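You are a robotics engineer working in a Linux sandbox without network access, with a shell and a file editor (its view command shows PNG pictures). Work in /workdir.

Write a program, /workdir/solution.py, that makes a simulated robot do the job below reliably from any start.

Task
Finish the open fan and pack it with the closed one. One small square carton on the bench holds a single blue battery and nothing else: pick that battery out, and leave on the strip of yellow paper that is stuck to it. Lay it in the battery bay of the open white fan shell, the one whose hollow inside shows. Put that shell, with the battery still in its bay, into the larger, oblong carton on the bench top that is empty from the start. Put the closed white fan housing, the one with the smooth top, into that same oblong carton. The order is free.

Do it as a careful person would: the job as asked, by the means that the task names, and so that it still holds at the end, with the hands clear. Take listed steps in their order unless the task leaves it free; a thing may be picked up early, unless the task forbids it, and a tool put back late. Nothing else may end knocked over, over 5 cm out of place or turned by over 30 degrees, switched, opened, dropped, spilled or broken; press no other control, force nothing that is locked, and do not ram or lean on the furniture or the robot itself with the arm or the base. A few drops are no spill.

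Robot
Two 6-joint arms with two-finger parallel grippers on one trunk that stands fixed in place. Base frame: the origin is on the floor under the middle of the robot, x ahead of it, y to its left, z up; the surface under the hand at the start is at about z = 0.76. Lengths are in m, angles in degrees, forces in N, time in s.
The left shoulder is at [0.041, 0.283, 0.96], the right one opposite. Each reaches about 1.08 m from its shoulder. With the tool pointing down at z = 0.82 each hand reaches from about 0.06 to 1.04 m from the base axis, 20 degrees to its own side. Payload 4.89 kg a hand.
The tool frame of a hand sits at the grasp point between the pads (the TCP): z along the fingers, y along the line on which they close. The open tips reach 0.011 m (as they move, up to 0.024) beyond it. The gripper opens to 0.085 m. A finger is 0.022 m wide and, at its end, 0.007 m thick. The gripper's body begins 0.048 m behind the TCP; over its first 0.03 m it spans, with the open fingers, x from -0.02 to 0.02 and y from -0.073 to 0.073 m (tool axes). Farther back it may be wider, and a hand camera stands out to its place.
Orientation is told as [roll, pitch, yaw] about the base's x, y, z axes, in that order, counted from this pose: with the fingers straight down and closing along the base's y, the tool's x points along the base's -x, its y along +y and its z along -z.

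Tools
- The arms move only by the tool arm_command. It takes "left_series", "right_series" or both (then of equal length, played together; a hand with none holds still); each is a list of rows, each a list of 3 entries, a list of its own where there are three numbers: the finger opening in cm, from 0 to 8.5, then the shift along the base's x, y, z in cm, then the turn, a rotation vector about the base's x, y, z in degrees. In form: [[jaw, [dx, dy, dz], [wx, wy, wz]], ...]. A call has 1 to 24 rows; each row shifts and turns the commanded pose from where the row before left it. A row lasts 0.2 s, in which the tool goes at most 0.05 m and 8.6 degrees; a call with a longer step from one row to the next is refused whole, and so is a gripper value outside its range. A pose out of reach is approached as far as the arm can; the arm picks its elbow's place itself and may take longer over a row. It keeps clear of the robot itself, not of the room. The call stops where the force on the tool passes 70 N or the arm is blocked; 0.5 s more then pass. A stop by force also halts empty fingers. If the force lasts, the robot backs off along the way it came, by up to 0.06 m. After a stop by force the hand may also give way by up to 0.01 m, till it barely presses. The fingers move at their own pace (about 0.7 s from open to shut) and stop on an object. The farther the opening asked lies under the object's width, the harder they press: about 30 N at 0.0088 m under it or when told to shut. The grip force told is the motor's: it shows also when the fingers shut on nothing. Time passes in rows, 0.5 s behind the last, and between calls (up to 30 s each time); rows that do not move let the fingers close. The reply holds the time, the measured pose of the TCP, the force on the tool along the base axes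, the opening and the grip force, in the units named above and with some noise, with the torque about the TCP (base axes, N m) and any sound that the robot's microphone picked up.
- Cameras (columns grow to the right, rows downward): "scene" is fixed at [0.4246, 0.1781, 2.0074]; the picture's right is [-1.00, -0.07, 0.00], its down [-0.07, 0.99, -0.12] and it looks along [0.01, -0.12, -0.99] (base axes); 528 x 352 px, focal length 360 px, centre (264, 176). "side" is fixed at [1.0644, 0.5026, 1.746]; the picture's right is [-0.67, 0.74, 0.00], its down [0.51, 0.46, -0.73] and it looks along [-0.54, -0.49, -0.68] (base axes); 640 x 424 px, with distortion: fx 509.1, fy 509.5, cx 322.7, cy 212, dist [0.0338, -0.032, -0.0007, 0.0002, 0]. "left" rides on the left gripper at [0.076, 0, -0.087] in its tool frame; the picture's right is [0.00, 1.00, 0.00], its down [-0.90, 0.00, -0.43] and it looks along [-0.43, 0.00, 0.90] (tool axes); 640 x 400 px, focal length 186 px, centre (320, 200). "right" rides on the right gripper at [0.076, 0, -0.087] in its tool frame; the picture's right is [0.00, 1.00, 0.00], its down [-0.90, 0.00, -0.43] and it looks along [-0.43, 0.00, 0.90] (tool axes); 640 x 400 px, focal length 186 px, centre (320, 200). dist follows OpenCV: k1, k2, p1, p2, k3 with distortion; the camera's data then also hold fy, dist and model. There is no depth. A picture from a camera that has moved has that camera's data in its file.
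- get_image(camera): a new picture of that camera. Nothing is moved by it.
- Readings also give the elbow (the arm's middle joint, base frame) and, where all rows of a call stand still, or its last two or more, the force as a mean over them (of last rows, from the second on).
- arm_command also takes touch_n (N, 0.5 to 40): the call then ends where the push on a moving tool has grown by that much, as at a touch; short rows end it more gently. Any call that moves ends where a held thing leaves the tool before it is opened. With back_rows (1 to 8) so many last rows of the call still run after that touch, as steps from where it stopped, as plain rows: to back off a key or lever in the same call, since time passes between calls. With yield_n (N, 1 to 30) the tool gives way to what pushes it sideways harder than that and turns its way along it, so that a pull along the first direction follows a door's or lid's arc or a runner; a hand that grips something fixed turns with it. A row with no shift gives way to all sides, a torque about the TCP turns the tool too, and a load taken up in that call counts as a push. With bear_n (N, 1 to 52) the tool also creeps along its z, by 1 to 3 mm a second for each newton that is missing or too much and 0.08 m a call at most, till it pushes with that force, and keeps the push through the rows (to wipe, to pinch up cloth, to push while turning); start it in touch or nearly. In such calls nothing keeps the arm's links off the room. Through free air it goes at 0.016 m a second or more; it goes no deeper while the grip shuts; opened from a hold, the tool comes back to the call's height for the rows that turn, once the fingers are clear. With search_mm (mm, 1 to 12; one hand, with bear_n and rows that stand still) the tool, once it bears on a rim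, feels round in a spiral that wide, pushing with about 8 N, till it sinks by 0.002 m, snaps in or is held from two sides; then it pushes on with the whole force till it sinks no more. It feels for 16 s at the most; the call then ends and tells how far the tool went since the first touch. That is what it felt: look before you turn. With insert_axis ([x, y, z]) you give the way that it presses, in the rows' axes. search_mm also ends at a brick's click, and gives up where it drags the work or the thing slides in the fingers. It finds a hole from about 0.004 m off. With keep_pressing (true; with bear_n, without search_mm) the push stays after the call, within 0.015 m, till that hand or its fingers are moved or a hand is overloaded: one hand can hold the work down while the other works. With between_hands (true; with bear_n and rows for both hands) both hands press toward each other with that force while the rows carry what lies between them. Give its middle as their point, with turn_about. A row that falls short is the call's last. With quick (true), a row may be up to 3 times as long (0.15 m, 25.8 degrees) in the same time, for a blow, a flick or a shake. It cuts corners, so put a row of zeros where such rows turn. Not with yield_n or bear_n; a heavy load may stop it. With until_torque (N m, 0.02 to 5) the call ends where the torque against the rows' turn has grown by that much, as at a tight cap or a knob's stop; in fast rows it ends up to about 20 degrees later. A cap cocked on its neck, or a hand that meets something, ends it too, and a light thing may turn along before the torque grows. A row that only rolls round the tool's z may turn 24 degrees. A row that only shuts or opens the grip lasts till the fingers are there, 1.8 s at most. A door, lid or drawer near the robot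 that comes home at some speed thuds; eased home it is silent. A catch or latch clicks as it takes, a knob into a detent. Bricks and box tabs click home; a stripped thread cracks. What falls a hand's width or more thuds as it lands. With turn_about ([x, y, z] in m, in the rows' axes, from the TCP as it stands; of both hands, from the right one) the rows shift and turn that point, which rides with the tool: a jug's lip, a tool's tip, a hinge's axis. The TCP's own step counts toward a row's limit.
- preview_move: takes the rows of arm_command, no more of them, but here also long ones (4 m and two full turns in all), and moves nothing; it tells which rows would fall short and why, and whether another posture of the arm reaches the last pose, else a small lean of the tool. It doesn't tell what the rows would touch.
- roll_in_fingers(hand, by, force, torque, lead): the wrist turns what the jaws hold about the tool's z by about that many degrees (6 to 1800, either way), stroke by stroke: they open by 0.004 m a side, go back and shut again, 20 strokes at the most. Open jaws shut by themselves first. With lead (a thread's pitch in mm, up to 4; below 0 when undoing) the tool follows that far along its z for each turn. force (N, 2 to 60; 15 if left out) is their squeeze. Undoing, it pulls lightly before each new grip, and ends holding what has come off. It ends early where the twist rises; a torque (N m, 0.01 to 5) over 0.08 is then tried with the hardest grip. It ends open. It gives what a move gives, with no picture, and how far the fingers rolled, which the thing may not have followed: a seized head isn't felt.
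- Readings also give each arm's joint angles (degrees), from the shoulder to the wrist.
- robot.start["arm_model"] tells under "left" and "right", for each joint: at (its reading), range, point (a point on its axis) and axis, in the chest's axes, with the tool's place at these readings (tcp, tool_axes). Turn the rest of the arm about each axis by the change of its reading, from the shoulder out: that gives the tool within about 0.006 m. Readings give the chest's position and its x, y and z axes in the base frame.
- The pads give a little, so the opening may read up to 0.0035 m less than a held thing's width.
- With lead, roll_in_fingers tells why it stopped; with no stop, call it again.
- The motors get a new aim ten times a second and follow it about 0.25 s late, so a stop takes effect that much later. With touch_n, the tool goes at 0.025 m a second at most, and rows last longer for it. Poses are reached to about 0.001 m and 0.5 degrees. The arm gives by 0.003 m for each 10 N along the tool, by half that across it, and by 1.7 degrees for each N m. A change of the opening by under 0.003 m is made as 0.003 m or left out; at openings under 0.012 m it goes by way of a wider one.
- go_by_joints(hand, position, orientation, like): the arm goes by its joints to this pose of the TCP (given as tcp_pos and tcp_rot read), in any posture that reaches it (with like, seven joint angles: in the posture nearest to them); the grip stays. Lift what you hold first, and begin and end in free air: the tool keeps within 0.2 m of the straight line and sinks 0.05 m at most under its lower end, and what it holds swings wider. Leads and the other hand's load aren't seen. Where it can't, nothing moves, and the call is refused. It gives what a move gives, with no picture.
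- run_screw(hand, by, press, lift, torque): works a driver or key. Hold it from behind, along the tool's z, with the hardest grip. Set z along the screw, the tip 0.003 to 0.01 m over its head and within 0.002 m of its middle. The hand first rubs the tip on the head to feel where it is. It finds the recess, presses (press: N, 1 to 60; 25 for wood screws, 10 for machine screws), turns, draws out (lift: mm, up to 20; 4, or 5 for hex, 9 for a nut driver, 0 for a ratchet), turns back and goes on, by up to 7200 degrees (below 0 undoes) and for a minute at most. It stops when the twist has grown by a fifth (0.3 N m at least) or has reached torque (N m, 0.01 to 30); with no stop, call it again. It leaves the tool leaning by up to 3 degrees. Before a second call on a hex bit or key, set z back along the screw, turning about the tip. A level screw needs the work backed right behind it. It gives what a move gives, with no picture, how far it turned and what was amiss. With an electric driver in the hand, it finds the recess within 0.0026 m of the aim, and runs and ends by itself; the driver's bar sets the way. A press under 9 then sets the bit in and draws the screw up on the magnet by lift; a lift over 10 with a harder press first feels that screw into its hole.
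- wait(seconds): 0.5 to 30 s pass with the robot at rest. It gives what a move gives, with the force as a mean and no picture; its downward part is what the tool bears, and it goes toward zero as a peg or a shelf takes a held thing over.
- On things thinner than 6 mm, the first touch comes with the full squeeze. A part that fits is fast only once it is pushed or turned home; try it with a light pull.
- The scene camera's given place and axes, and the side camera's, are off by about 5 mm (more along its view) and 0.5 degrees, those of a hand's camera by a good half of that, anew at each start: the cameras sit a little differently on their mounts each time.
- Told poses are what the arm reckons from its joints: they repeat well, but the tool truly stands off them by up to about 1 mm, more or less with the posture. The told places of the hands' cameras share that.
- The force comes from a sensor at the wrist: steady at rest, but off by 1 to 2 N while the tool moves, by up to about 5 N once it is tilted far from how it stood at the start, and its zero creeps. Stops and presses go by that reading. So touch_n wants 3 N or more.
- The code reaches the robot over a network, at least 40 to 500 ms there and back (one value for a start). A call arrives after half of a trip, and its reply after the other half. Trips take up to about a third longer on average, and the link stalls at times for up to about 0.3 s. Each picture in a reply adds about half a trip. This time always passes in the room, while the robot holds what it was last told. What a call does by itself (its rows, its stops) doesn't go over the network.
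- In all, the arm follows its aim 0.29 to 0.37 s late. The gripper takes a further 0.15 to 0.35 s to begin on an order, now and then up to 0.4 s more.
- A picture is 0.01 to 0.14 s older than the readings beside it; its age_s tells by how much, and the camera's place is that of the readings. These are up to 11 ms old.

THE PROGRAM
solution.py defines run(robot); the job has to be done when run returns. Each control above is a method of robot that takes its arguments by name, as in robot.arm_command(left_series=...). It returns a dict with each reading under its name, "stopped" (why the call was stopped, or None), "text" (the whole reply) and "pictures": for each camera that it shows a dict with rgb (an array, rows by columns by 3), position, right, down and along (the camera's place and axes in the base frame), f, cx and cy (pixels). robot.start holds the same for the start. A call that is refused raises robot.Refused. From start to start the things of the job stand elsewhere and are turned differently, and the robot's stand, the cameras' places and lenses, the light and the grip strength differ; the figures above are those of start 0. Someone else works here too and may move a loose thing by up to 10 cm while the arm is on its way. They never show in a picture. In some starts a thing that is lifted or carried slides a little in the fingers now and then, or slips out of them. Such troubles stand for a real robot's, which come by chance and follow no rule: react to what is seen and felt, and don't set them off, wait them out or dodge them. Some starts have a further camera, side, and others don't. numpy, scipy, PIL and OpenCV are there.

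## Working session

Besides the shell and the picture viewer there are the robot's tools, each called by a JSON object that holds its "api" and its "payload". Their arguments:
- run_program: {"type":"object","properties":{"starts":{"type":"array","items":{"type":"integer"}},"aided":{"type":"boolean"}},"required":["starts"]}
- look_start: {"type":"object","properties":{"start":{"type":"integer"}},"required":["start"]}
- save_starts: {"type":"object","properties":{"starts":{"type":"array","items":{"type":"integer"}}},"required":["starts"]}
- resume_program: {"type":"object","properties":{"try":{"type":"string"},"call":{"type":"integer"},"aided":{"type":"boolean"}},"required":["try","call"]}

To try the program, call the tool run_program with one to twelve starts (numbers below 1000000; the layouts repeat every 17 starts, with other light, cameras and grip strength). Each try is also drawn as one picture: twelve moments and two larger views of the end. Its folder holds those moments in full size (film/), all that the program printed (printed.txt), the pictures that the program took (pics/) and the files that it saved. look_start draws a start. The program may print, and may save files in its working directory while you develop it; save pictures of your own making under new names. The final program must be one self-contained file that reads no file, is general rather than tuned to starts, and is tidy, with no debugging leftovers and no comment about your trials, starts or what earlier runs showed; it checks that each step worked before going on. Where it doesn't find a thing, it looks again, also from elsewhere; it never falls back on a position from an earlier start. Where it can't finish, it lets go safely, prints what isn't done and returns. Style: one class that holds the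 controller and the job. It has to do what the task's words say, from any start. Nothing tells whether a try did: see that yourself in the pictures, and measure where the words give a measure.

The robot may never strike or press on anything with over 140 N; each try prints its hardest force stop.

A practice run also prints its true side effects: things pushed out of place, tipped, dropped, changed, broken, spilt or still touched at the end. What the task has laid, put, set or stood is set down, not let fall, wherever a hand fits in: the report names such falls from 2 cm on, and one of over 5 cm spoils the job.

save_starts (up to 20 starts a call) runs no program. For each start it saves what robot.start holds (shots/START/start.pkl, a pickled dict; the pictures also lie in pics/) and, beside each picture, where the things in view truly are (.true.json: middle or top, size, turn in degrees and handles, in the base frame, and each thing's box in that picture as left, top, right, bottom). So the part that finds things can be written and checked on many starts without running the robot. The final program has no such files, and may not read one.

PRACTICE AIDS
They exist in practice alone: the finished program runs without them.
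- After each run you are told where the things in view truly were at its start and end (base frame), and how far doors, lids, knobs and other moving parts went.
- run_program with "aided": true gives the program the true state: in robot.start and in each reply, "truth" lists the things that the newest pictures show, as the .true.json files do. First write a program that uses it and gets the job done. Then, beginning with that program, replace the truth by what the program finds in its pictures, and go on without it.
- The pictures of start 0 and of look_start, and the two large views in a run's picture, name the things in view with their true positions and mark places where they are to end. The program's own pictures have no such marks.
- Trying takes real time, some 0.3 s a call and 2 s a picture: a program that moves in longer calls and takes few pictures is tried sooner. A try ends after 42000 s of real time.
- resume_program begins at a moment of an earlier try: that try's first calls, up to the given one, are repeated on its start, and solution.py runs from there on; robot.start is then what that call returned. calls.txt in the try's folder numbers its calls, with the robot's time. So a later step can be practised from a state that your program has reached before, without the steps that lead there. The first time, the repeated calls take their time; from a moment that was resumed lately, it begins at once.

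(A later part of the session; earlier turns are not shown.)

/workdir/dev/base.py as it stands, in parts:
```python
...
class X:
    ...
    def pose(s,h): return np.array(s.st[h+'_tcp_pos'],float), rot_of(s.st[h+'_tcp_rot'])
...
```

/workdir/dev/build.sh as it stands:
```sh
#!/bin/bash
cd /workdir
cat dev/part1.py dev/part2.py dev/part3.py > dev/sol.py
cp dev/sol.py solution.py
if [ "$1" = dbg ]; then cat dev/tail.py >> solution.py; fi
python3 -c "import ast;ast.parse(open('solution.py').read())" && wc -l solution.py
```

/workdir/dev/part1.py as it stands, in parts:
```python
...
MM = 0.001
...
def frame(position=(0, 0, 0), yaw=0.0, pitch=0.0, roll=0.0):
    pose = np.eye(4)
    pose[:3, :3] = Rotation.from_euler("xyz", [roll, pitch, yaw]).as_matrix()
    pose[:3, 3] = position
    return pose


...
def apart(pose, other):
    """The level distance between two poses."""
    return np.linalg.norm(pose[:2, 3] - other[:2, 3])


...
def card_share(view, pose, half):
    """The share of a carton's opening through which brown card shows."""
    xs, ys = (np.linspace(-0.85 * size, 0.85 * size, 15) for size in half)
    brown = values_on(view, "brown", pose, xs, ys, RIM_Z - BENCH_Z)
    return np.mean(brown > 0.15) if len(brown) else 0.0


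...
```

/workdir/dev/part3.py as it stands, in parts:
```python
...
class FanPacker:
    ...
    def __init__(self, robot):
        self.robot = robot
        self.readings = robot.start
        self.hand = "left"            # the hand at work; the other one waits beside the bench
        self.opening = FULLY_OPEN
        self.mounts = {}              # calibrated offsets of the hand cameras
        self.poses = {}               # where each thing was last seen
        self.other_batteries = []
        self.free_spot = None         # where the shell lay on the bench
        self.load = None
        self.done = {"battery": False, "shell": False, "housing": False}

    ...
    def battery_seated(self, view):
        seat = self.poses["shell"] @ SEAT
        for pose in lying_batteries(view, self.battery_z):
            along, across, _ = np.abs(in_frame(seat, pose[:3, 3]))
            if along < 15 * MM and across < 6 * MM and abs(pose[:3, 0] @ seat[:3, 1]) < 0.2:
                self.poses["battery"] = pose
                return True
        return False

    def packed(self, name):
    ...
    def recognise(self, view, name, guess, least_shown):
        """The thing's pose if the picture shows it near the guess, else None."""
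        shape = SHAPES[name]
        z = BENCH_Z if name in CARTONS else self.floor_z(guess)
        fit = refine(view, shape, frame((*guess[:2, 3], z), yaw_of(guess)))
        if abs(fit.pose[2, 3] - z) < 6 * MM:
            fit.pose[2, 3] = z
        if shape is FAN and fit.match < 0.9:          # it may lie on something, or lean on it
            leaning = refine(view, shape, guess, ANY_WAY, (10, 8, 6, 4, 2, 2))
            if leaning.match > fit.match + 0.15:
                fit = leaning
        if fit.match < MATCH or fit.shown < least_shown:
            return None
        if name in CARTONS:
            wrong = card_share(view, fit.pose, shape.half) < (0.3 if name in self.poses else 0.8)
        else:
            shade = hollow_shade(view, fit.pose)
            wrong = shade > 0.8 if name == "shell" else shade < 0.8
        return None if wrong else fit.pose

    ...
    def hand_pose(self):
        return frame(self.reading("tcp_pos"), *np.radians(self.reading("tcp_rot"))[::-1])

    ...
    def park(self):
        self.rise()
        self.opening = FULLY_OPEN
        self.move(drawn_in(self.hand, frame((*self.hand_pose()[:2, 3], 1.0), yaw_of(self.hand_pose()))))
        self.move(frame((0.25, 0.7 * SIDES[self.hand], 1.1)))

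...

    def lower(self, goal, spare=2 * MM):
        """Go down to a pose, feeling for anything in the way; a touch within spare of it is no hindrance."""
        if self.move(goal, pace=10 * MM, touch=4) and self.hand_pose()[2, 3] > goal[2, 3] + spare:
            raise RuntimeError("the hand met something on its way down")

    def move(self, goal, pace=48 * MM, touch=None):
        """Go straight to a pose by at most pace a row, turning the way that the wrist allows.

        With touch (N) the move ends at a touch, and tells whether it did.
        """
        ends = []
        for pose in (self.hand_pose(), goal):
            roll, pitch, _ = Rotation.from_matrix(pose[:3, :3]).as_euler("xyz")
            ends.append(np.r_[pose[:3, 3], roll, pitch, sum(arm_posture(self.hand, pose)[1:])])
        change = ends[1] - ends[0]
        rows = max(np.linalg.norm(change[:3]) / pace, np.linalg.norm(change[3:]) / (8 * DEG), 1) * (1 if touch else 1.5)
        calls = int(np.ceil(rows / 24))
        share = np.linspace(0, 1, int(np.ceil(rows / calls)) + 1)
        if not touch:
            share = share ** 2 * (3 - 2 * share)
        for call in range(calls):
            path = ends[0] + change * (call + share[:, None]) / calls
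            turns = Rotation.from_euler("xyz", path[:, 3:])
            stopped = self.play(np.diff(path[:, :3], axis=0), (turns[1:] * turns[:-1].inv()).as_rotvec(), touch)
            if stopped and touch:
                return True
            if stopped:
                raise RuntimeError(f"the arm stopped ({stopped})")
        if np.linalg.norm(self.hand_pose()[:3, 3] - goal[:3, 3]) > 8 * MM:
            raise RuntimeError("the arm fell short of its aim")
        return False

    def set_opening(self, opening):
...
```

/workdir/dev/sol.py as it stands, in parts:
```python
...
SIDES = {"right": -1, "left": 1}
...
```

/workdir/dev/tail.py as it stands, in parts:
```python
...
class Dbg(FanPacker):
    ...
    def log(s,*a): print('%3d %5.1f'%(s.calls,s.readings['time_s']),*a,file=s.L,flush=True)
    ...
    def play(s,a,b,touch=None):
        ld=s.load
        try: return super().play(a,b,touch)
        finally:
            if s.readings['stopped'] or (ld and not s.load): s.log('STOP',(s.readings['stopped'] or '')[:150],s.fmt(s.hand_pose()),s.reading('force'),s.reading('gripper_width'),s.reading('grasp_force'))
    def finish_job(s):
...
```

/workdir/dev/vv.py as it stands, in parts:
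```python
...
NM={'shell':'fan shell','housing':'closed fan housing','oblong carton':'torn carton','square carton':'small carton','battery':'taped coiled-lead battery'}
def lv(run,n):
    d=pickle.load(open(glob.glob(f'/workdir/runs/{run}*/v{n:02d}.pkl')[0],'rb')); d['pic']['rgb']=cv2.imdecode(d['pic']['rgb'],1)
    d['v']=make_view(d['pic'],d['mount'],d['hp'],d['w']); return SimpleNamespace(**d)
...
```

```bash
cd /workdir && python3 - <<'EOF'
s=open('dev/part3.py').read()
s=s.replace("self.move(frame((0.25, 0.7 * SIDES[self.hand], 1.1)))","self.move(frame((0.42, 0.45 * SIDES[self.hand], 1.42)))")
s=s.replace("the other one waits beside the bench","the other one waits high up")
s=s.replace('''        if np.linalg.norm(self.hand_pose()[:3, 3] - goal[:3, 3]) > 8 * MM:
            raise RuntimeError("the arm fell short of its aim")
        return False
''','''        return False
''')
s=s.replace('''        if self.move(goal, pace=10 * MM, touch=4) and self.hand_pose()[2, 3] > goal[2, 3] + spare:
            raise RuntimeError("the hand met something on its way down")
''','''        if apart(self.hand_pose(), goal) > 25 * MM:
            raise RuntimeError("the arm can't get over its aim")
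        self.move(goal, pace=10 * MM, touch=4)
        if self.hand_pose()[2, 3] > goal[2, 3] + spare or apart(self.hand_pose(), goal) > 4 * MM:
            raise RuntimeError("the hand was held up on its way down")
''')
s=s.replace('''        With touch (N) the move ends at a touch, and tells whether it did.
''','''        With touch (N) the move ends at a touch.
''')
s=s.replace('''            if stopped and touch:
                return True
            if stopped:
                raise RuntimeError(f"the arm stopped ({stopped})")
        return False
''','''            if stopped and touch:
                return
            if stopped:
                raise RuntimeError(f"the arm stopped ({stopped})")
''')
s=s.replace("def lower(self, goal, spare=2 * MM):","def lower(self, goal, spare=3 * MM):")
s=s.replace('''            wrong = card_share(view, fit.pose, shape.half) < (0.3 if name in self.poses else 0.8)
''','''            wrong = (abs(fit.pose[2, 3] - z) > 14 * MM
                     or card_share(view, fit.pose, shape.half) < (0.3 if name in self.poses else 0.8))
''')
open('dev/part3.py','w').write(s)
s=open('dev/tail.py').read()
s=s.replace("(s.readings['stopped'] or '')[:150]","(s.readings['stopped'] or '').replace('the force on the tool changed by as much as was asked','TOUCH').split('; the commanded')[0][:200]")
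open('dev/tail.py','w').write(s)
EOF
dev/build.sh dbg
```

```text
1093 solution.py
```

{"api": "run_program", "payload": {"starts": [3,5,6,8,10,13], "aided": true}}

```text
start 3: the program ran to its end; ended at 177 s after 80 calls; force stops 0; side effects: none; picture: runs/010_start3/film.png
truly, at the start (base frame, m): taped coiled-lead battery middle [0.401, -0.24, 0.774], turned 0.0 degrees; battery bay top [0.42, -0.01, 0.762], turned 0.0 degrees; fan shell middle [0.427, -0.016, 0.773], turned 0.0 degrees; torn carton middle [0.451, 0.159, 0.797], turned -97.0 degrees; closed fan housing middle [0.684, -0.137, 0.772], turned -133.0 degrees; fan wheel middle [0.497, -0.01, 0.772], turned to 0.0 degrees (shut 0.0, open 360.0); small carton middle [0.385, -0.205, 0.798], turned -88.0 degrees; battery lead middle [0.589, -0.269, 0.763]; fan wheel middle [0.641, -0.192, 0.772], turned to -0.0 degrees (shut 0.0, open 360.0); release sheet middle [0.44, -0.503, 0.76], its own corners [[0.392, -0.4, 0.76], [0.351, -0.575, 0.761], [0.488, -0.606, 0.762], [0.528, -0.431, 0.76]], 100% lying open; battery middle [0.585, -0.12, 0.769], turned -96.0 degrees; battery middle [0.491, -0.543, 0.769], turned -5.0 degrees; battery middle [0.494, -0.572, 0.769], turned 6.0 degrees; battery lead middle [0.584, -0.537, 0.762]
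truly, at the end (base frame, m): taped coiled-lead battery middle [0.491, 0.166, 0.776], turned -68.0 degrees; battery bay top [0.492, 0.166, 0.766], turned -67.0 degrees; fan shell middle [0.489, 0.158, 0.777], turned -67.0 degrees; torn carton middle [0.451, 0.159, 0.797], turned -97.0 degrees; closed fan housing middle [0.416, 0.162, 0.777], turned 113.0 degrees
truly, parts that move: fan wheel turns from 0 (shut) to 360 (open) degrees: 0 at the start, -0.1 to 0 on the way, -0.1 at the end; fan wheel turns from 0 (shut) to 360 (open) degrees: -0 at the start, -0 to -0 on the way, -0 at the end; fan wheel turns from 0 (shut) to 360 (open) degrees: -0 at the start, -0 to 0.5 on the way, 0.5 at the end; fan wheel turns from 0 (shut) to 360 (open) degrees: -0.1 at the start, -0.1 to -0.1 on the way, -0.1 at the end; fan wheel turns from 0 (shut) to 360 (open) degrees: 0.5 at the start, 0.5 to 0.5 on the way, 0.5 at the end; fan wheel turns from 0 (shut) to 360 (open) degrees: 0.5 at the start, 0.5 to 0.5 on the way, 0.5 at the end; fan wheel turns from 0 (shut) to 360 (open) degrees: 0.5 at the start, 0.5 to 0.5 on the way, 0.5 at the end; fan wheel turns from 0 (shut) to 360 (open) degrees: 0.5 at the start, 0.5 to 0.5 on the way, 0.5 at the end
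Done: the fan is finished and packed.

start 5: the program ran to its end; ended at 193 s after 85 calls; force stops 0; side effects: none; picture: runs/010_start5/film.png
truly, at the start (base frame, m): taped coiled-lead battery middle [0.451, -0.29, 0.774], turned 0.0 degrees; battery bay top [0.47, -0.06, 0.762], turned 0.0 degrees; fan shell middle [0.477, -0.066, 0.773], turned 0.0 degrees; torn carton middle [0.423, 0.126, 0.797], turned -109.0 degrees; closed fan housing middle [0.855, -0.554, 0.772], turned -4.0 degrees; fan wheel middle [0.547, -0.06, 0.772], turned to 0.0 degrees (shut 0.0, open 360.0); battery lead middle [0.634, -0.587, 0.762]; battery middle [0.541, -0.593, 0.769], turned -5.0 degrees; battery lead middle [0.639, -0.319, 0.763]; battery middle [0.635, -0.17, 0.769], turned -96.0 degrees; battery middle [0.544, -0.622, 0.769], turned 6.0 degrees; release sheet middle [0.49, -0.553, 0.76], its own corners [[0.442, -0.45, 0.76], [0.401, -0.625, 0.761], [0.538, -0.656, 0.762], [0.578, -0.481, 0.76]], 100% lying open; battery lead middle [0.595, -0.683, 0.762]
truly, at the end (base frame, m): taped coiled-lead battery middle [0.462, 0.125, 0.776], turned -78.0 degrees; battery bay top [0.464, 0.124, 0.766], turned -79.0 degrees; fan shell middle [0.46, 0.116, 0.777], turned -79.0 degrees; torn carton middle [0.423, 0.126, 0.797], turned -109.0 degrees; closed fan housing middle [0.387, 0.134, 0.777], turned 101.0 degrees
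truly, parts that move: fan wheel turns from 0 (shut) to 360 (open) degrees: 0 at the start, -0.4 to 0.6 on the way, -0.4 at the end; fan wheel turns from 0 (shut) to 360 (open) degrees: -0.4 at the start, -0.4 to -0.4 on the way, -0.4 at the end; fan wheel turns from 0 (shut) to 360 (open) degrees: 0.6 at the start, 0.6 to 0.6 on the way, 0.6 at the end; fan wheel turns from 0 (shut) to 360 (open) degrees: -0.4 at the start, -0.4 to -0.4 on the way, -0.4 at the end; fan wheel turns from 0 (shut) to 360 (open) degrees: -0.4 at the start, -0.4 to -0.4 on the way, -0.4 at the end; fan wheel turns from 0 (shut) to 360 (open) degrees: -0.4 at the start, -0.4 to -0.4 on the way, -0.4 at the end; fan wheel turns from 0 (shut) to 360 (open) degrees: -0.4 at the start, -0.4 to -0.4 on the way, -0.4 at the end; fan wheel turns from 0 (shut) to 360 (open) degrees: -0.4 at the start, -0.4 to -0.4 on the way, -0.4 at the end
Done: the fan is finished and packed.

start 6: the program ran to its end; ended at 573 s after 213 calls; force stops 0; side effects: none; picture: runs/010_start6/film.png
truly, at the start (base frame, m): taped coiled-lead battery middle [0.401, -0.24, 0.774], turned 0.0 degrees; battery bay top [0.42, -0.01, 0.762], turned 0.0 degrees; fan shell middle [0.427, -0.016, 0.773], turned 0.0 degrees; torn carton middle [0.523, 0.377, 0.797], turned 86.0 degrees; closed fan housing middle [0.772, -0.137, 0.771], turned 92.0 degrees; battery lead middle [0.589, -0.269, 0.763]; battery middle [0.585, -0.12, 0.769], turned -96.0 degrees; small carton middle [0.385, -0.205, 0.798], turned -88.0 degrees; battery lead middle [0.584, -0.537, 0.762]; release sheet middle [0.44, -0.503, 0.76], its own corners [[0.392, -0.4, 0.76], [0.351, -0.575, 0.761], [0.488, -0.606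, 0.762], [0.528, -0.431, 0.76]], 100% lying open; fan wheel middle [0.497, -0.01, 0.772], turned to 0.0 degrees (shut 0.0, open 360.0); battery middle [0.491, -0.543, 0.769], turned -5.0 degrees; battery middle [0.494, -0.572, 0.769], turned 6.0 degrees; fan wheel middle [0.764, -0.068, 0.77], turned to 0.1 degrees (shut 0.0, open 360.0); battery lead middle [0.545, -0.633, 0.762]
truly, at the end (base frame, m): taped coiled-lead battery middle [0.559, 0.384, 0.776], turned -65.0 degrees; battery bay top [0.562, 0.385, 0.766], turned -65.0 degrees; fan shell middle [0.56, 0.377, 0.777], turned -65.0 degrees; torn carton middle [0.523, 0.377, 0.797], turned 86.0 degrees; closed fan housing middle [0.604, -0.007, 0.773], turned 54.0 degrees
truly, parts that move: fan wheel turns from 0 (shut) to 360 (open) degrees: 0 at the start, 0 to 0.2 on the way, 0.2 at the end; fan wheel turns from 0 (shut) to 360 (open) degrees: 0.1 at the start, 0.1 to 0.1 on the way, 0.1 at the end; fan wheel turns from 0 (shut) to 360 (open) degrees: 0 at the start, -10.9 to 1 on the way, -10.9 at the end; fan wheel turns from 0 (shut) to 360 (open) degrees: 0.2 at the start, 0.2 to 0.2 on the way, 0.2 at the end; fan wheel turns from 0 (shut) to 360 (open) degrees: 1 at the start, 1 to 1 on the way, 1 at the end; fan wheel turns from 0 (shut) to 360 (open) degrees: -10.9 at the start, -10.9 to -10.9 on the way, -10.9 at the end
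Setback: the housing slipped out of the fingers.
Setback: the housing can't be made out from close by.
Setback: the housing can't be made out from close by.
Setback: the housing can't be made out from close by.
Setback: the housing can't be made out from close by.
Not done: the housing isn't in the oblong carton.

start 8: the program ran to its end; ended at 280 s after 119 calls; force stops 0; side effects: none; picture: runs/010_start8/film.png
truly, at the start (base frame, m): taped coiled-lead battery middle [0.402, -0.24, 0.774], turned 0.0 degrees; battery bay top [0.421, -0.01, 0.762], turned 0.0 degrees; fan shell middle [0.428, -0.016, 0.773], turned 0.0 degrees; torn carton middle [0.398, 0.179, 0.797], turned 178.0 degrees; closed fan housing middle [0.814, -0.51, 0.772], turned 29.0 degrees; fan wheel middle [0.497, -0.01, 0.772], turned to 0.0 degrees (shut 0.0, open 360.0); battery middle [0.491, -0.543, 0.769], turned -5.0 degrees; battery middle [0.494, -0.572, 0.769], turned 6.0 degrees; battery lead middle [0.584, -0.537, 0.762]; release sheet middle [0.44, -0.503, 0.76], its own corners [[0.392, -0.4, 0.76], [0.352, -0.575, 0.761], [0.488, -0.606, 0.762], [0.528, -0.431, 0.76]], 100% lying open; battery lead middle [0.546, -0.633, 0.762]; battery middle [0.585, -0.12, 0.769], turned -96.0 degrees; battery lead middle [0.589, -0.269, 0.763]
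truly, at the end (base frame, m): taped coiled-lead battery middle [0.386, 0.215, 0.776], turned 28.0 degrees; battery bay top [0.387, 0.218, 0.766], turned 28.0 degrees; fan shell middle [0.396, 0.216, 0.777], turned 28.0 degrees; torn carton middle [0.398, 0.179, 0.797], turned 178.0 degrees; closed fan housing middle [0.396, 0.141, 0.777], turned -151.0 degrees
truly, parts that move: fan wheel turns from 0 (shut) to 360 (open) degrees: 0 at the start, -0.3 to 2.9 on the way, 2.9 at the end; fan wheel turns from 0 (shut) to 360 (open) degrees: -0.1 at the start, -0.1 to -0.1 on the way, -0.1 at the end; fan wheel turns from 0 (shut) to 360 (open) degrees: 0 at the start, 0 to 0 on the way, 0 at the end; fan wheel turns from 0 (shut) to 360 (open) degrees: 0.1 at the start, 0.1 to 0.1 on the way, 0.1 at the end; fan wheel turns from 0 (shut) to 360 (open) degrees: 2.9 at the start, 2.9 to 2.9 on the way, 2.9 at the end; fan wheel turns from 0 (shut) to 360 (open) degrees: 2.2 at the start, 2.2 to 2.2 on the way, 2.2 at the end; fan wheel turns from 0 (shut) to 360 (open) degrees: 1.6 at the start, 1.6 to 1.6 on the way, 1.6 at the end; fan wheel turns from 0 (shut) to 360 (open) degrees: 1.6 at the start, 1.6 to 1.6 on the way, 1.6 at the end
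Setback: the housing slipped out of the fingers.
Setback: the housing slipped out of the fingers.
Done: the fan is finished and packed.

start 10: the program ran to its end; ended at 162 s after 80 calls; force stops 0; side effects: none; picture: runs/010_start10/film.png
truly, at the start (base frame, m): taped coiled-lead battery middle [0.402, -0.29, 0.774], turned 0.0 degrees; battery bay top [0.421, -0.06, 0.762], turned 0.0 degrees; fan shell middle [0.428, -0.066, 0.773], turned 0.0 degrees; torn carton middle [0.437, 0.132, 0.797], turned 124.0 degrees; closed fan housing middle [0.8, -0.261, 0.772], turned -46.0 degrees; battery lead middle [0.589, -0.319, 0.763]; battery middle [0.585, -0.17, 0.769], turned -96.0 degrees; fan wheel middle [0.497, -0.06, 0.772], turned to 0.0 degrees (shut 0.0, open 360.0); small carton middle [0.385, -0.255, 0.798], turned -88.0 degrees; fan wheel middle [0.852, -0.307, 0.77], turned to -0.0 degrees (shut 0.0, open 360.0); battery lead middle [0.584, -0.587, 0.762]; battery middle [0.491, -0.593, 0.769], turned -5.0 degrees; release sheet middle [0.44, -0.553, 0.76], its own corners [[0.392, -0.45, 0.76], [0.352, -0.625, 0.761], [0.488, -0.656, 0.762], [0.528, -0.481, 0.76]], 100% lying open
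truly, at the end (base frame, m): taped coiled-lead battery middle [0.456, 0.162, 0.776], turned -26.0 degrees; battery bay top [0.459, 0.162, 0.766], turned -27.0 degrees; fan shell middle [0.462, 0.153, 0.777], turned -27.0 degrees; torn carton middle [0.437, 0.132, 0.797], turned 124.0 degrees; closed fan housing middle [0.405, 0.107, 0.777], turned 152.0 degrees
truly, parts that move: fan wheel turns from 0 (shut) to 360 (open) degrees: 0 at the start, 0 to 0 on the way, 0 at the end; fan wheel turns from 0 (shut) to 360 (open) degrees: -0 at the start, -0 to -0 on the way, -0 at the end; fan wheel turns from 0 (shut) to 360 (open) degrees: -0 at the start, -0.1 to 1.5 on the way, 0.2 at the end; fan wheel turns from 0 (shut) to 360 (open) degrees: -0.6 at the start, -0.6 to -0.6 on the way, -0.6 at the end; fan wheel turns from 0 (shut) to 360 (open) degrees: 1.5 at the start, 1.5 to 1.5 on the way, 1.5 at the end; fan wheel turns from 0 (shut) to 360 (open) degrees: -1.7 at the start, -1.7 to -1.7 on the way, -1.7 at the end; fan wheel turns from 0 (shut) to 360 (open) degrees: -1.7 at the start, -1.7 to -1.7 on the way, -1.7 at the end; fan wheel turns from 0 (shut) to 360 (open) degrees: -1.7 at the start, -1.7 to -1.7 on the way, -1.7 at the end
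Done: the fan is finished and packed.

start 13: the program ran to its end; ended at 172 s after 83 calls; force stops 0; side effects: none; picture: runs/010_start13/film.png
truly, at the start (base frame, m): taped coiled-lead battery middle [0.351, -0.24, 0.774], turned 0.0 degrees; battery bay top [0.37, -0.01, 0.762], turned 0.0 degrees; fan shell middle [0.377, -0.016, 0.773], turned 0.0 degrees; torn carton middle [0.444, 0.338, 0.797], turned -36.0 degrees; closed fan housing middle [0.771, -0.34, 0.771], turned 98.0 degrees; fan wheel middle [0.755, -0.272, 0.77], turned to 0.0 degrees (shut 0.0, open 360.0); battery lead middle [0.539, -0.269, 0.763]; battery lead middle [0.534, -0.537, 0.762]; battery middle [0.535, -0.12, 0.769], turned -96.0 degrees; battery middle [0.441, -0.543, 0.769], turned -5.0 degrees; battery middle [0.444, -0.572, 0.769], turned 6.0 degrees; release sheet middle [0.39, -0.503, 0.76], its own corners [[0.342, -0.4, 0.76], [0.301, -0.575, 0.761], [0.438, -0.606, 0.762], [0.478, -0.431, 0.76]], 100% lying open; fan wheel middle [0.447, -0.01, 0.772], turned to 0.0 degrees (shut 0.0, open 360.0); battery lead middle [0.495, -0.633, 0.762]; small carton middle [0.335, -0.205, 0.798], turned -88.0 degrees
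truly, at the end (base frame, m): taped coiled-lead battery middle [0.456, 0.376, 0.776], turned -7.0 degrees; battery bay top [0.457, 0.376, 0.766], turned -6.0 degrees; fan shell middle [0.463, 0.37, 0.777], turned -6.0 degrees; torn carton middle [0.444, 0.338, 0.797], turned -36.0 degrees; closed fan housing middle [0.424, 0.307, 0.777], turned 174.0 degrees
truly, parts that move: fan wheel turns from 0 (shut) to 360 (open) degrees: 0 at the start, 0 to 0 on the way, 0 at the end; fan wheel turns from 0 (shut) to 360 (open) degrees: 0 at the start, 0 to 0 on the way, -0 at the end; fan wheel turns from 0 (shut) to 360 (open) degrees: 0 at the start, 0 to 0.1 on the way, -0 at the end; fan wheel turns from 0 (shut) to 360 (open) degrees: 0.1 at the start, 0.1 to 0.1 on the way, 0.1 at the end; fan wheel turns from 0 (shut) to 360 (open) degrees: -0 at the start, -0 to -0 on the way, -0 at the end; fan wheel turns from 0 (shut) to 360 (open) degrees: -0 at the start, -0 to -0 on the way, -0 at the end; fan wheel turns from 0 (shut) to 360 (open) degrees: -0 at the start, -0 to -0 on the way, -0 at the end; fan wheel turns from 0 (shut) to 360 (open) degrees: -0 at the start, -0 to -0 on the way, -0 at the end
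Done: the fan is finished and packed.
```

```bash
cd /workdir
for s in 6 8; do echo == $s; awk '/GRIP housing/{f=1} f' runs/010_start$s/log.txt | cut -c1-230 | head -$((s==6?22:42)); done; grep -h "seated True\|END" runs/010_*/log.txt | awk '/END/{print;next} !a[FILENAME $5]++' | head -30
```

```text
== 6
 68 171.2 GRIP housing left [10.0 0.0 26.7 | 0.0 0.0 180.0] open 72 w 51.9 room 53.4
 72 185.9 LOOK 22 left [767.5 -134.7 814.6 | 0.4 -0.5 -87.8]
 72 185.9    spot housing [767.8 -144.8 760.0 | 0.0 0.0 92.1] ERR(-0.8 -1.2 2.0 0.1) tilt 0
 74 191.4 JAW 43.9 -> 50.8 21.9N [767.6 -134.2 786.6 | 0.0 -0.2 -87.8] [0.4, 1.0, 0.6]
 76 197.2 STOP stopped in row 8 (left hand): the held thing left the tool [678.5 23.8 890.3 | 0.0 -0.1 -81.1] [0.2, 0.9, 0.0] 0.0437 0.1
 76 197.2 SETBACK the housing slipped out of the fingers
 78 201.3 LOOK 23 left [538.8 375.4 970.1 | -0.1 0.1 -4.6]
 78 201.3    spot oblong carton [523.7 377.0 760.0 | 0.0 0.0 175.5] ERR(-0.7 0.0 0.0 -0.5) tilt 0
 80 205.6 LOOK 24 left [579.9 348.0 889.5 | -0.1 -0.2 -64.5]
 80 205.6    spot shell [563.3 384.8 764.0 | 0.0 0.0 -64.7] ERR(1.2 0.6 0.0 0.3) tilt 0
 80 205.6    seated True [-1.9 -3.2 10.0 | 0.0 0.0 -179.9]
 82 210.0 LOOK 25 left [686.4 -25.4 889.9 | 0.2 0.4 -81.1]
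 82 210.0    spot housing NO
 84 215.8 LOOK 26 left [680.0 14.5 1100.1 | 0.0 -0.3 -0.2]
 84 215.8    spot housing NO
 86 221.4 LOOK 27 left [460.5 -220.6 1100.3 | 0.1 -0.3 -0.2]
 86 221.4    spot housing NO
 88 227.2 LOOK 28 left [459.2 160.6 1100.3 | -0.2 0.1 0.2]
 88 227.2    spot housing NO
 92 240.1 LOOK 29 right [780.0 -349.7 1100.1 | -0.1 0.1 0.1]
 92 240.1    spot housing NO
 94 245.8 LOOK 30 right [759.4 -49.1 1100.0 | -0.1 0.1 0.1]
== 8
 61 132.4 GRIP housing right [10.0 0.0 26.7 | 0.0 0.0 180.0] open 72 w 51.9 room 131.8
 65 145.6 LOOK 20 right [814.4 -505.3 814.3 | 0.0 -0.1 -150.4]
 65 145.6    spot housing [805.8 -510.4 760.0 | 0.0 0.0 29.1] ERR(-0.5 -2.0 1.0 0.1) tilt 1
 67 150.1 JAW 43.9 -> 50.4 23.6N [814.8 -505.3 786.4 | 0.0 -0.1 -150.9] [-0.5, -0.5, -0.5]
 68 151.7 STOP stopped in row 5 (right hand): the held thing left the tool [814.2 -505.4 860.6 | 0.0 -0.1 -150.9] [-0.3, -0.5, -0.9] 0.0437 0.2
 68 151.7 SETBACK the housing slipped out of the fingers
 73 165.2 LOOK 21 right [399.3 192.7 969.2 | 0.0 0.1 88.0]
 73 165.2    spot oblong carton [398.9 177.6 760.0 | 0.0 0.0 88.2] ERR(1.4 1.0 0.0 0.2) tilt 0
 75 168.8 LOOK 22 right [424.0 235.9 890.2 | -0.1 -0.2 28.4]
 75 168.8    spot shell [388.4 217.0 764.0 | 0.0 0.0 28.2] ERR(0.6 -1.2 0.0 0.2) tilt 0
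 75 168.8    seated True [-3.0 -1.3 10.0 | 0.0 0.0 -0.6]
 78 176.3 LOOK 23 right [839.2 -490.7 890.2 | 0.1 -0.2 28.9]
 78 176.3    spot housing [809.7 -512.1 760.0 | 0.0 0.0 31.4] ERR(-0.8 -2.4 2.0 0.4) tilt 1
 78 176.3 GRIP housing right [10.0 0.0 26.7 | 0.0 0.0 180.0] open 72 w 51.9 room 131.8
 82 189.3 LOOK 24 right [817.6 -507.1 814.6 | -0.1 0.2 -148.7]
 82 189.3    spot housing [809.5 -512.0 760.0 | 0.0 0.0 31.2] ERR(-0.9 -2.2 2.0 0.2) tilt 1
 84 193.5 JAW 43.9 -> 50.4 23.2N [818.3 -506.8 786.9 | 0.0 -0.1 -148.3] [0.3, 0.1, -0.1]
 86 198.7 STOP stopped in row 8 (right hand): the held thing left the tool [740.8 -387.7 889.4 | 0.2 -0.1 -115.5] [0.9, -0.8, -0.6] 0.0439 0.1
 86 198.7 SETBACK the housing slipped out of the fingers
 89 208.4 LOOK 25 right [399.4 192.9 969.6 | -0.1 0.2 88.1]
 89 208.4    spot oblong carton [398.9 177.4 760.0 | 0.0 0.0 88.2] ERR(1.5 1.0 0.0 0.2) tilt 0
 91 211.9 LOOK 26 right [423.6 235.0 889.4 | 0.1 -0.2 28.3]
 91 211.9    spot shell [388.2 216.9 764.0 | 0.0 0.0 28.2] ERR(0.5 -1.2 0.0 0.2) tilt 0
 91 211.9    seated True [-3.2 -1.2 10.0 | 0.0 0.0 -0.2]
 93 217.5 LOOK 27 right [754.3 -360.3 889.6 | 0.2 -0.2 64.3]
 93 217.5    spot housing [724.5 -431.2 760.0 | 0.0 0.0 33.0] ERR(-0.1 -2.6 1.0 -0.0) tilt 0
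 95 220.4 LOOK 28 right [758.1 -409.3 890.0 | -0.2 0.2 33.2]
 95 220.4    spot housing [724.5 -431.1 760.0 | 0.0 0.0 33.0] ERR(-0.0 -2.5 1.0 -0.0) tilt 0
 95 220.4 GRIP housing right [10.0 0.0 26.7 | 0.0 0.0 180.0] open 72 w 51.9 room 131.9
 99 233.4 LOOK 29 right [732.7 -425.3 814.8 | 0.1 -0.4 -147.3]
 99 233.4    spot housing [724.0 -431.1 760.0 | 0.0 0.0 33.0] ERR(-0.4 -2.3 1.0 -0.0) tilt 0
101 237.9 JAW 43.9 -> 50.4 23.4N [732.5 -425.2 786.8 | -0.2 0.1 -146.8] [0.9, -0.6, -0.3]
105 249.2 LOOK 30 right [398.3 134.0 888.9 | 0.2 0.2 28.2] load [10.3 -1.6 -24.6 | -0.0 0.8 179.6]  ERR(-0.7 1.2 2.3 -0.2) tilt 0
105 249.2    spot oblong carton [398.8 178.1 760.0 | 0.0 0.0 88.3] ERR(0.9 0.8 0.0 0.3) tilt 0
105 249.2    spot shell NO
105 249.2 PLACE [-38.5 -10.9 4.0 | 0.0 0.0 120.0] room 11.0 reach True goal [399.0 135.9 788.7 | 0.0 0.8 28.6]
108 258.6 STOP stopped in row 5 (right hand): TOUCH [398.9 136.1 791.5 | 0.0 0.3 28.7] [-0.1, 0.2, 1.3] 0.0499 22.0
109 260.4 JAW 56.9 -> 57.1 0.1N [399.0 136.2 791.5 | -0.2 0.8 28.7] [0.4, -0.4, -0.3]
113 266.8 LOOK 31 right [399.1 192.7 969.7 | 0.4 0.2 88.0]
113 266.8    spot oblong carton [398.7 177.7 760.0 | 0.0 0.0 88.2] ERR(1.3 0.7 0.0 0.2) tilt 0
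115 270.3 LOOK 32 right [423.2 235.4 889.4 | -0.1 0.0 28.2]
115 270.3    spot shell [388.4 217.1 764.0 | 0.0 0.0 28.2] ERR(0.7 -1.1 0.0 0.2) tilt 0
 36  67.0    seated True [-2.1 0.7 10.0 | 0.0 0.0 179.7]
 54 102.6    seated True [-3.7 -0.7 10.0 | 0.0 0.0 -178.5]
 76 153.6    seated True [-3.8 -0.7 10.0 | 0.0 0.0 -179.0]
 80 162.3 END real 233 {'battery': True, 'shell': np.True_, 'housing': np.True_}
 38  74.1    seated True [-1.1 -1.1 10.0 | 0.0 0.0 179.3]
 56 111.2    seated True [-1.2 -0.5 10.0 | 0.0 0.0 179.3]
 83 171.6 END real 232 {'battery': True, 'shell': np.True_, 'housing': np.True_}
 36  75.9    seated True [-1.3 -0.8 10.0 | 0.0 0.0 179.3]
 55 117.7    seated True [-1.9 -0.4 10.0 | 0.0 0.0 178.6]
 76 166.9    seated True [-2.0 -0.5 10.0 | 0.0 0.0 178.8]
 80 176.7 END real 234 {'battery': True, 'shell': np.True_, 'housing': np.True_}
 59 133.1    seated True [-2.6 -1.5 10.0 | 0.0 0.0 -179.5]
 81 182.9    seated True [-2.8 -1.6 10.0 | 0.0 0.0 -179.5]
 85 192.6 END real 254 {'battery': True, 'shell': np.True_, 'housing': np.True_}
 37  90.7    seated True [-1.0 -3.1 10.0 | 0.0 0.0 0.3]
 65 162.1    seated True [-1.6 -3.4 10.0 | 0.0 0.0 -179.7]
140 368.4    seated True [-1.5 -2.7 10.0 | 0.0 0.0 -179.8]
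161 422.4    seated True [-1.8 -2.6 10.0 | 0.0 0.0 -179.4]
213 572.8 END real 810 {'battery': True, 'shell': np.True_, 'housing': False}
 40  89.3    seated True [-2.7 -1.7 10.0 | 0.0 0.0 -0.3]
 58 124.8    seated True [-3.1 -1.2 10.0 | 0.0 0.0 -0.6]
 75 168.8    seated True [-3.0 -1.3 10.0 | 0.0 0.0 -0.6]
 91 211.9    seated True [-3.2 -1.2 10.0 | 0.0 0.0 -0.2]
115 270.3    seated True [-3.3 -1.2 10.0 | 0.0 0.0 -0.4]
119 279.7 END real 353 {'battery': True, 'shell': np.True_, 'housing': np.True_}
```

View /workdir/runs/010_start6/film.png

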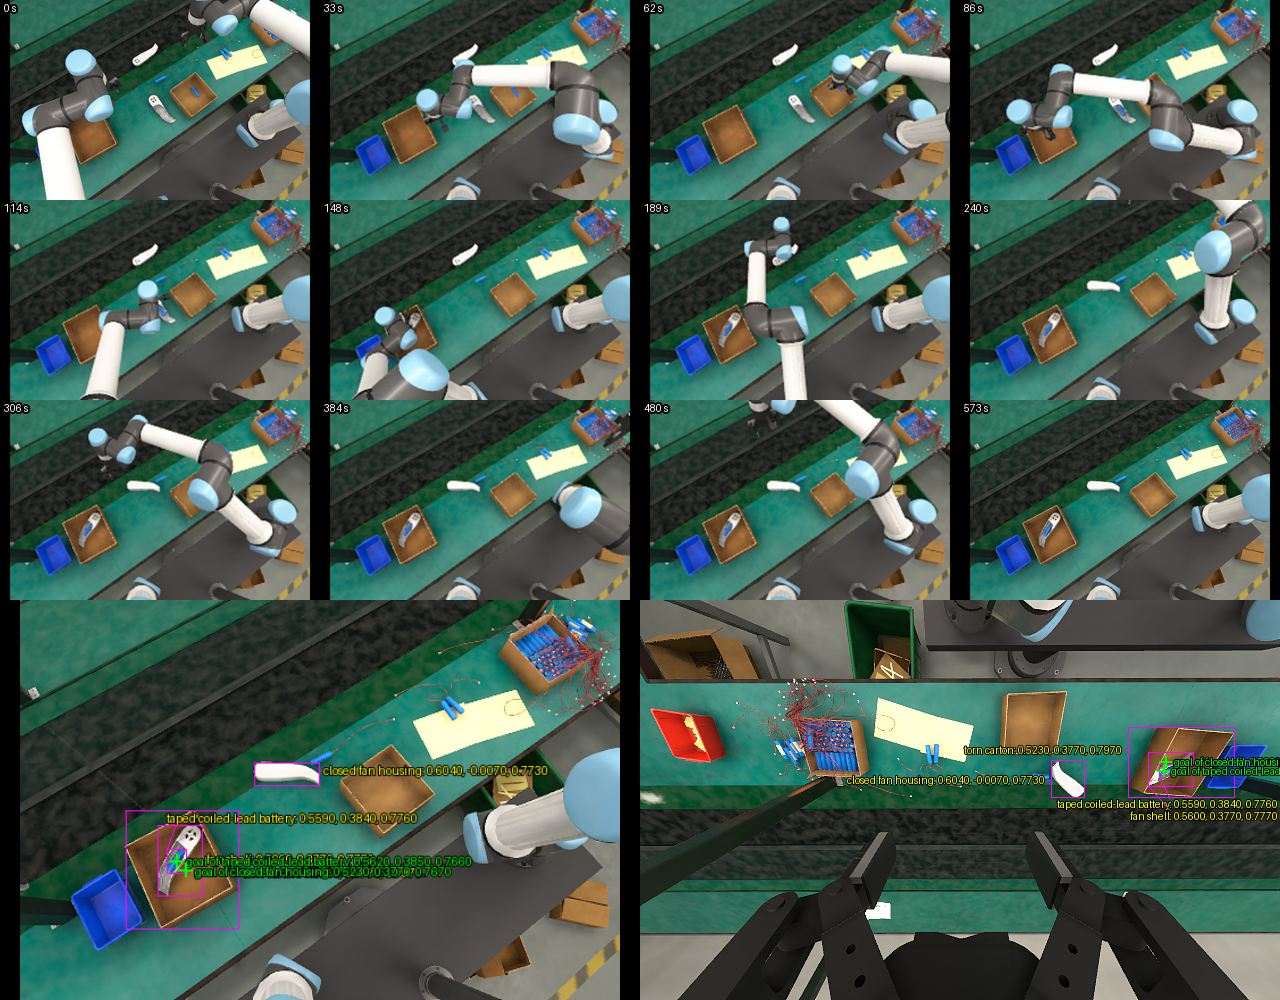

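```bash
cd /workdir && grep -n "spot housing \[" runs/010_start6/log.txt | sed -n 3,8p | cut -c1-150; grep -B1 "spot housing \[" runs/010_start6/log.txt | grep LOOK | sed -n 4,6p;  cd dev && python3 vv.py 010_start6 2 1.4 25 26 && python3 - <<'EOF'
from vv import *
print(lv('010_start6',26).truth[NM['housing']])
EOF
```

```text
57: 72 185.9    spot housing [767.8 -144.8 760.0 | 0.0 0.0 92.1] ERR(-0.8 -1.2 2.0 0.1) tilt 0
85:106 281.6    spot housing [529.5 -96.2 460.1 | 51.5 -35.1 -150.1] ERR(-109.0 2.1 -299.9 155.9) tilt 180
89:110 292.3    spot housing [487.6 -171.5 20.0 | 81.9 79.1 171.4] ERR(-194.6 -8.2 -740.0 117.4) tilt 180
93:114 299.8    spot housing [706.4 64.6 553.4 | 68.5 77.2 26.9] ERR(125.0 -46.5 -206.6 -27.1) tilt 180
95:116 305.6    spot housing [508.7 -181.4 230.0 | 82.7 -55.5 58.3] ERR(-190.2 -31.1 -530.0 4.3) tilt 180
107:126 330.7    spot housing [556.9 -208.3 460.3 | 60.5 -54.5 118.5] ERR(-183.6 -85.9 -299.7 64.5) tilt 180
110 292.3 LOOK 36 right [529.1 -96.3 1100.2 | -0.0 0.1 0.1]
114 299.8 LOOK 38 right [487.8 -171.2 1099.6 | 0.4 -0.2 0.0]
116 305.6 LOOK 39 right [742.3 83.1 890.1 | -0.5 0.2 26.7]
{'name': 'closed fan housing', 'centre': [0.604, -0.007, 0.773], 'size': [0.195, 0.067, 0.025], 'yaw': 54.0, 'tilt': 180, 'foot_top_z': [0.759, 0.786]}
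```

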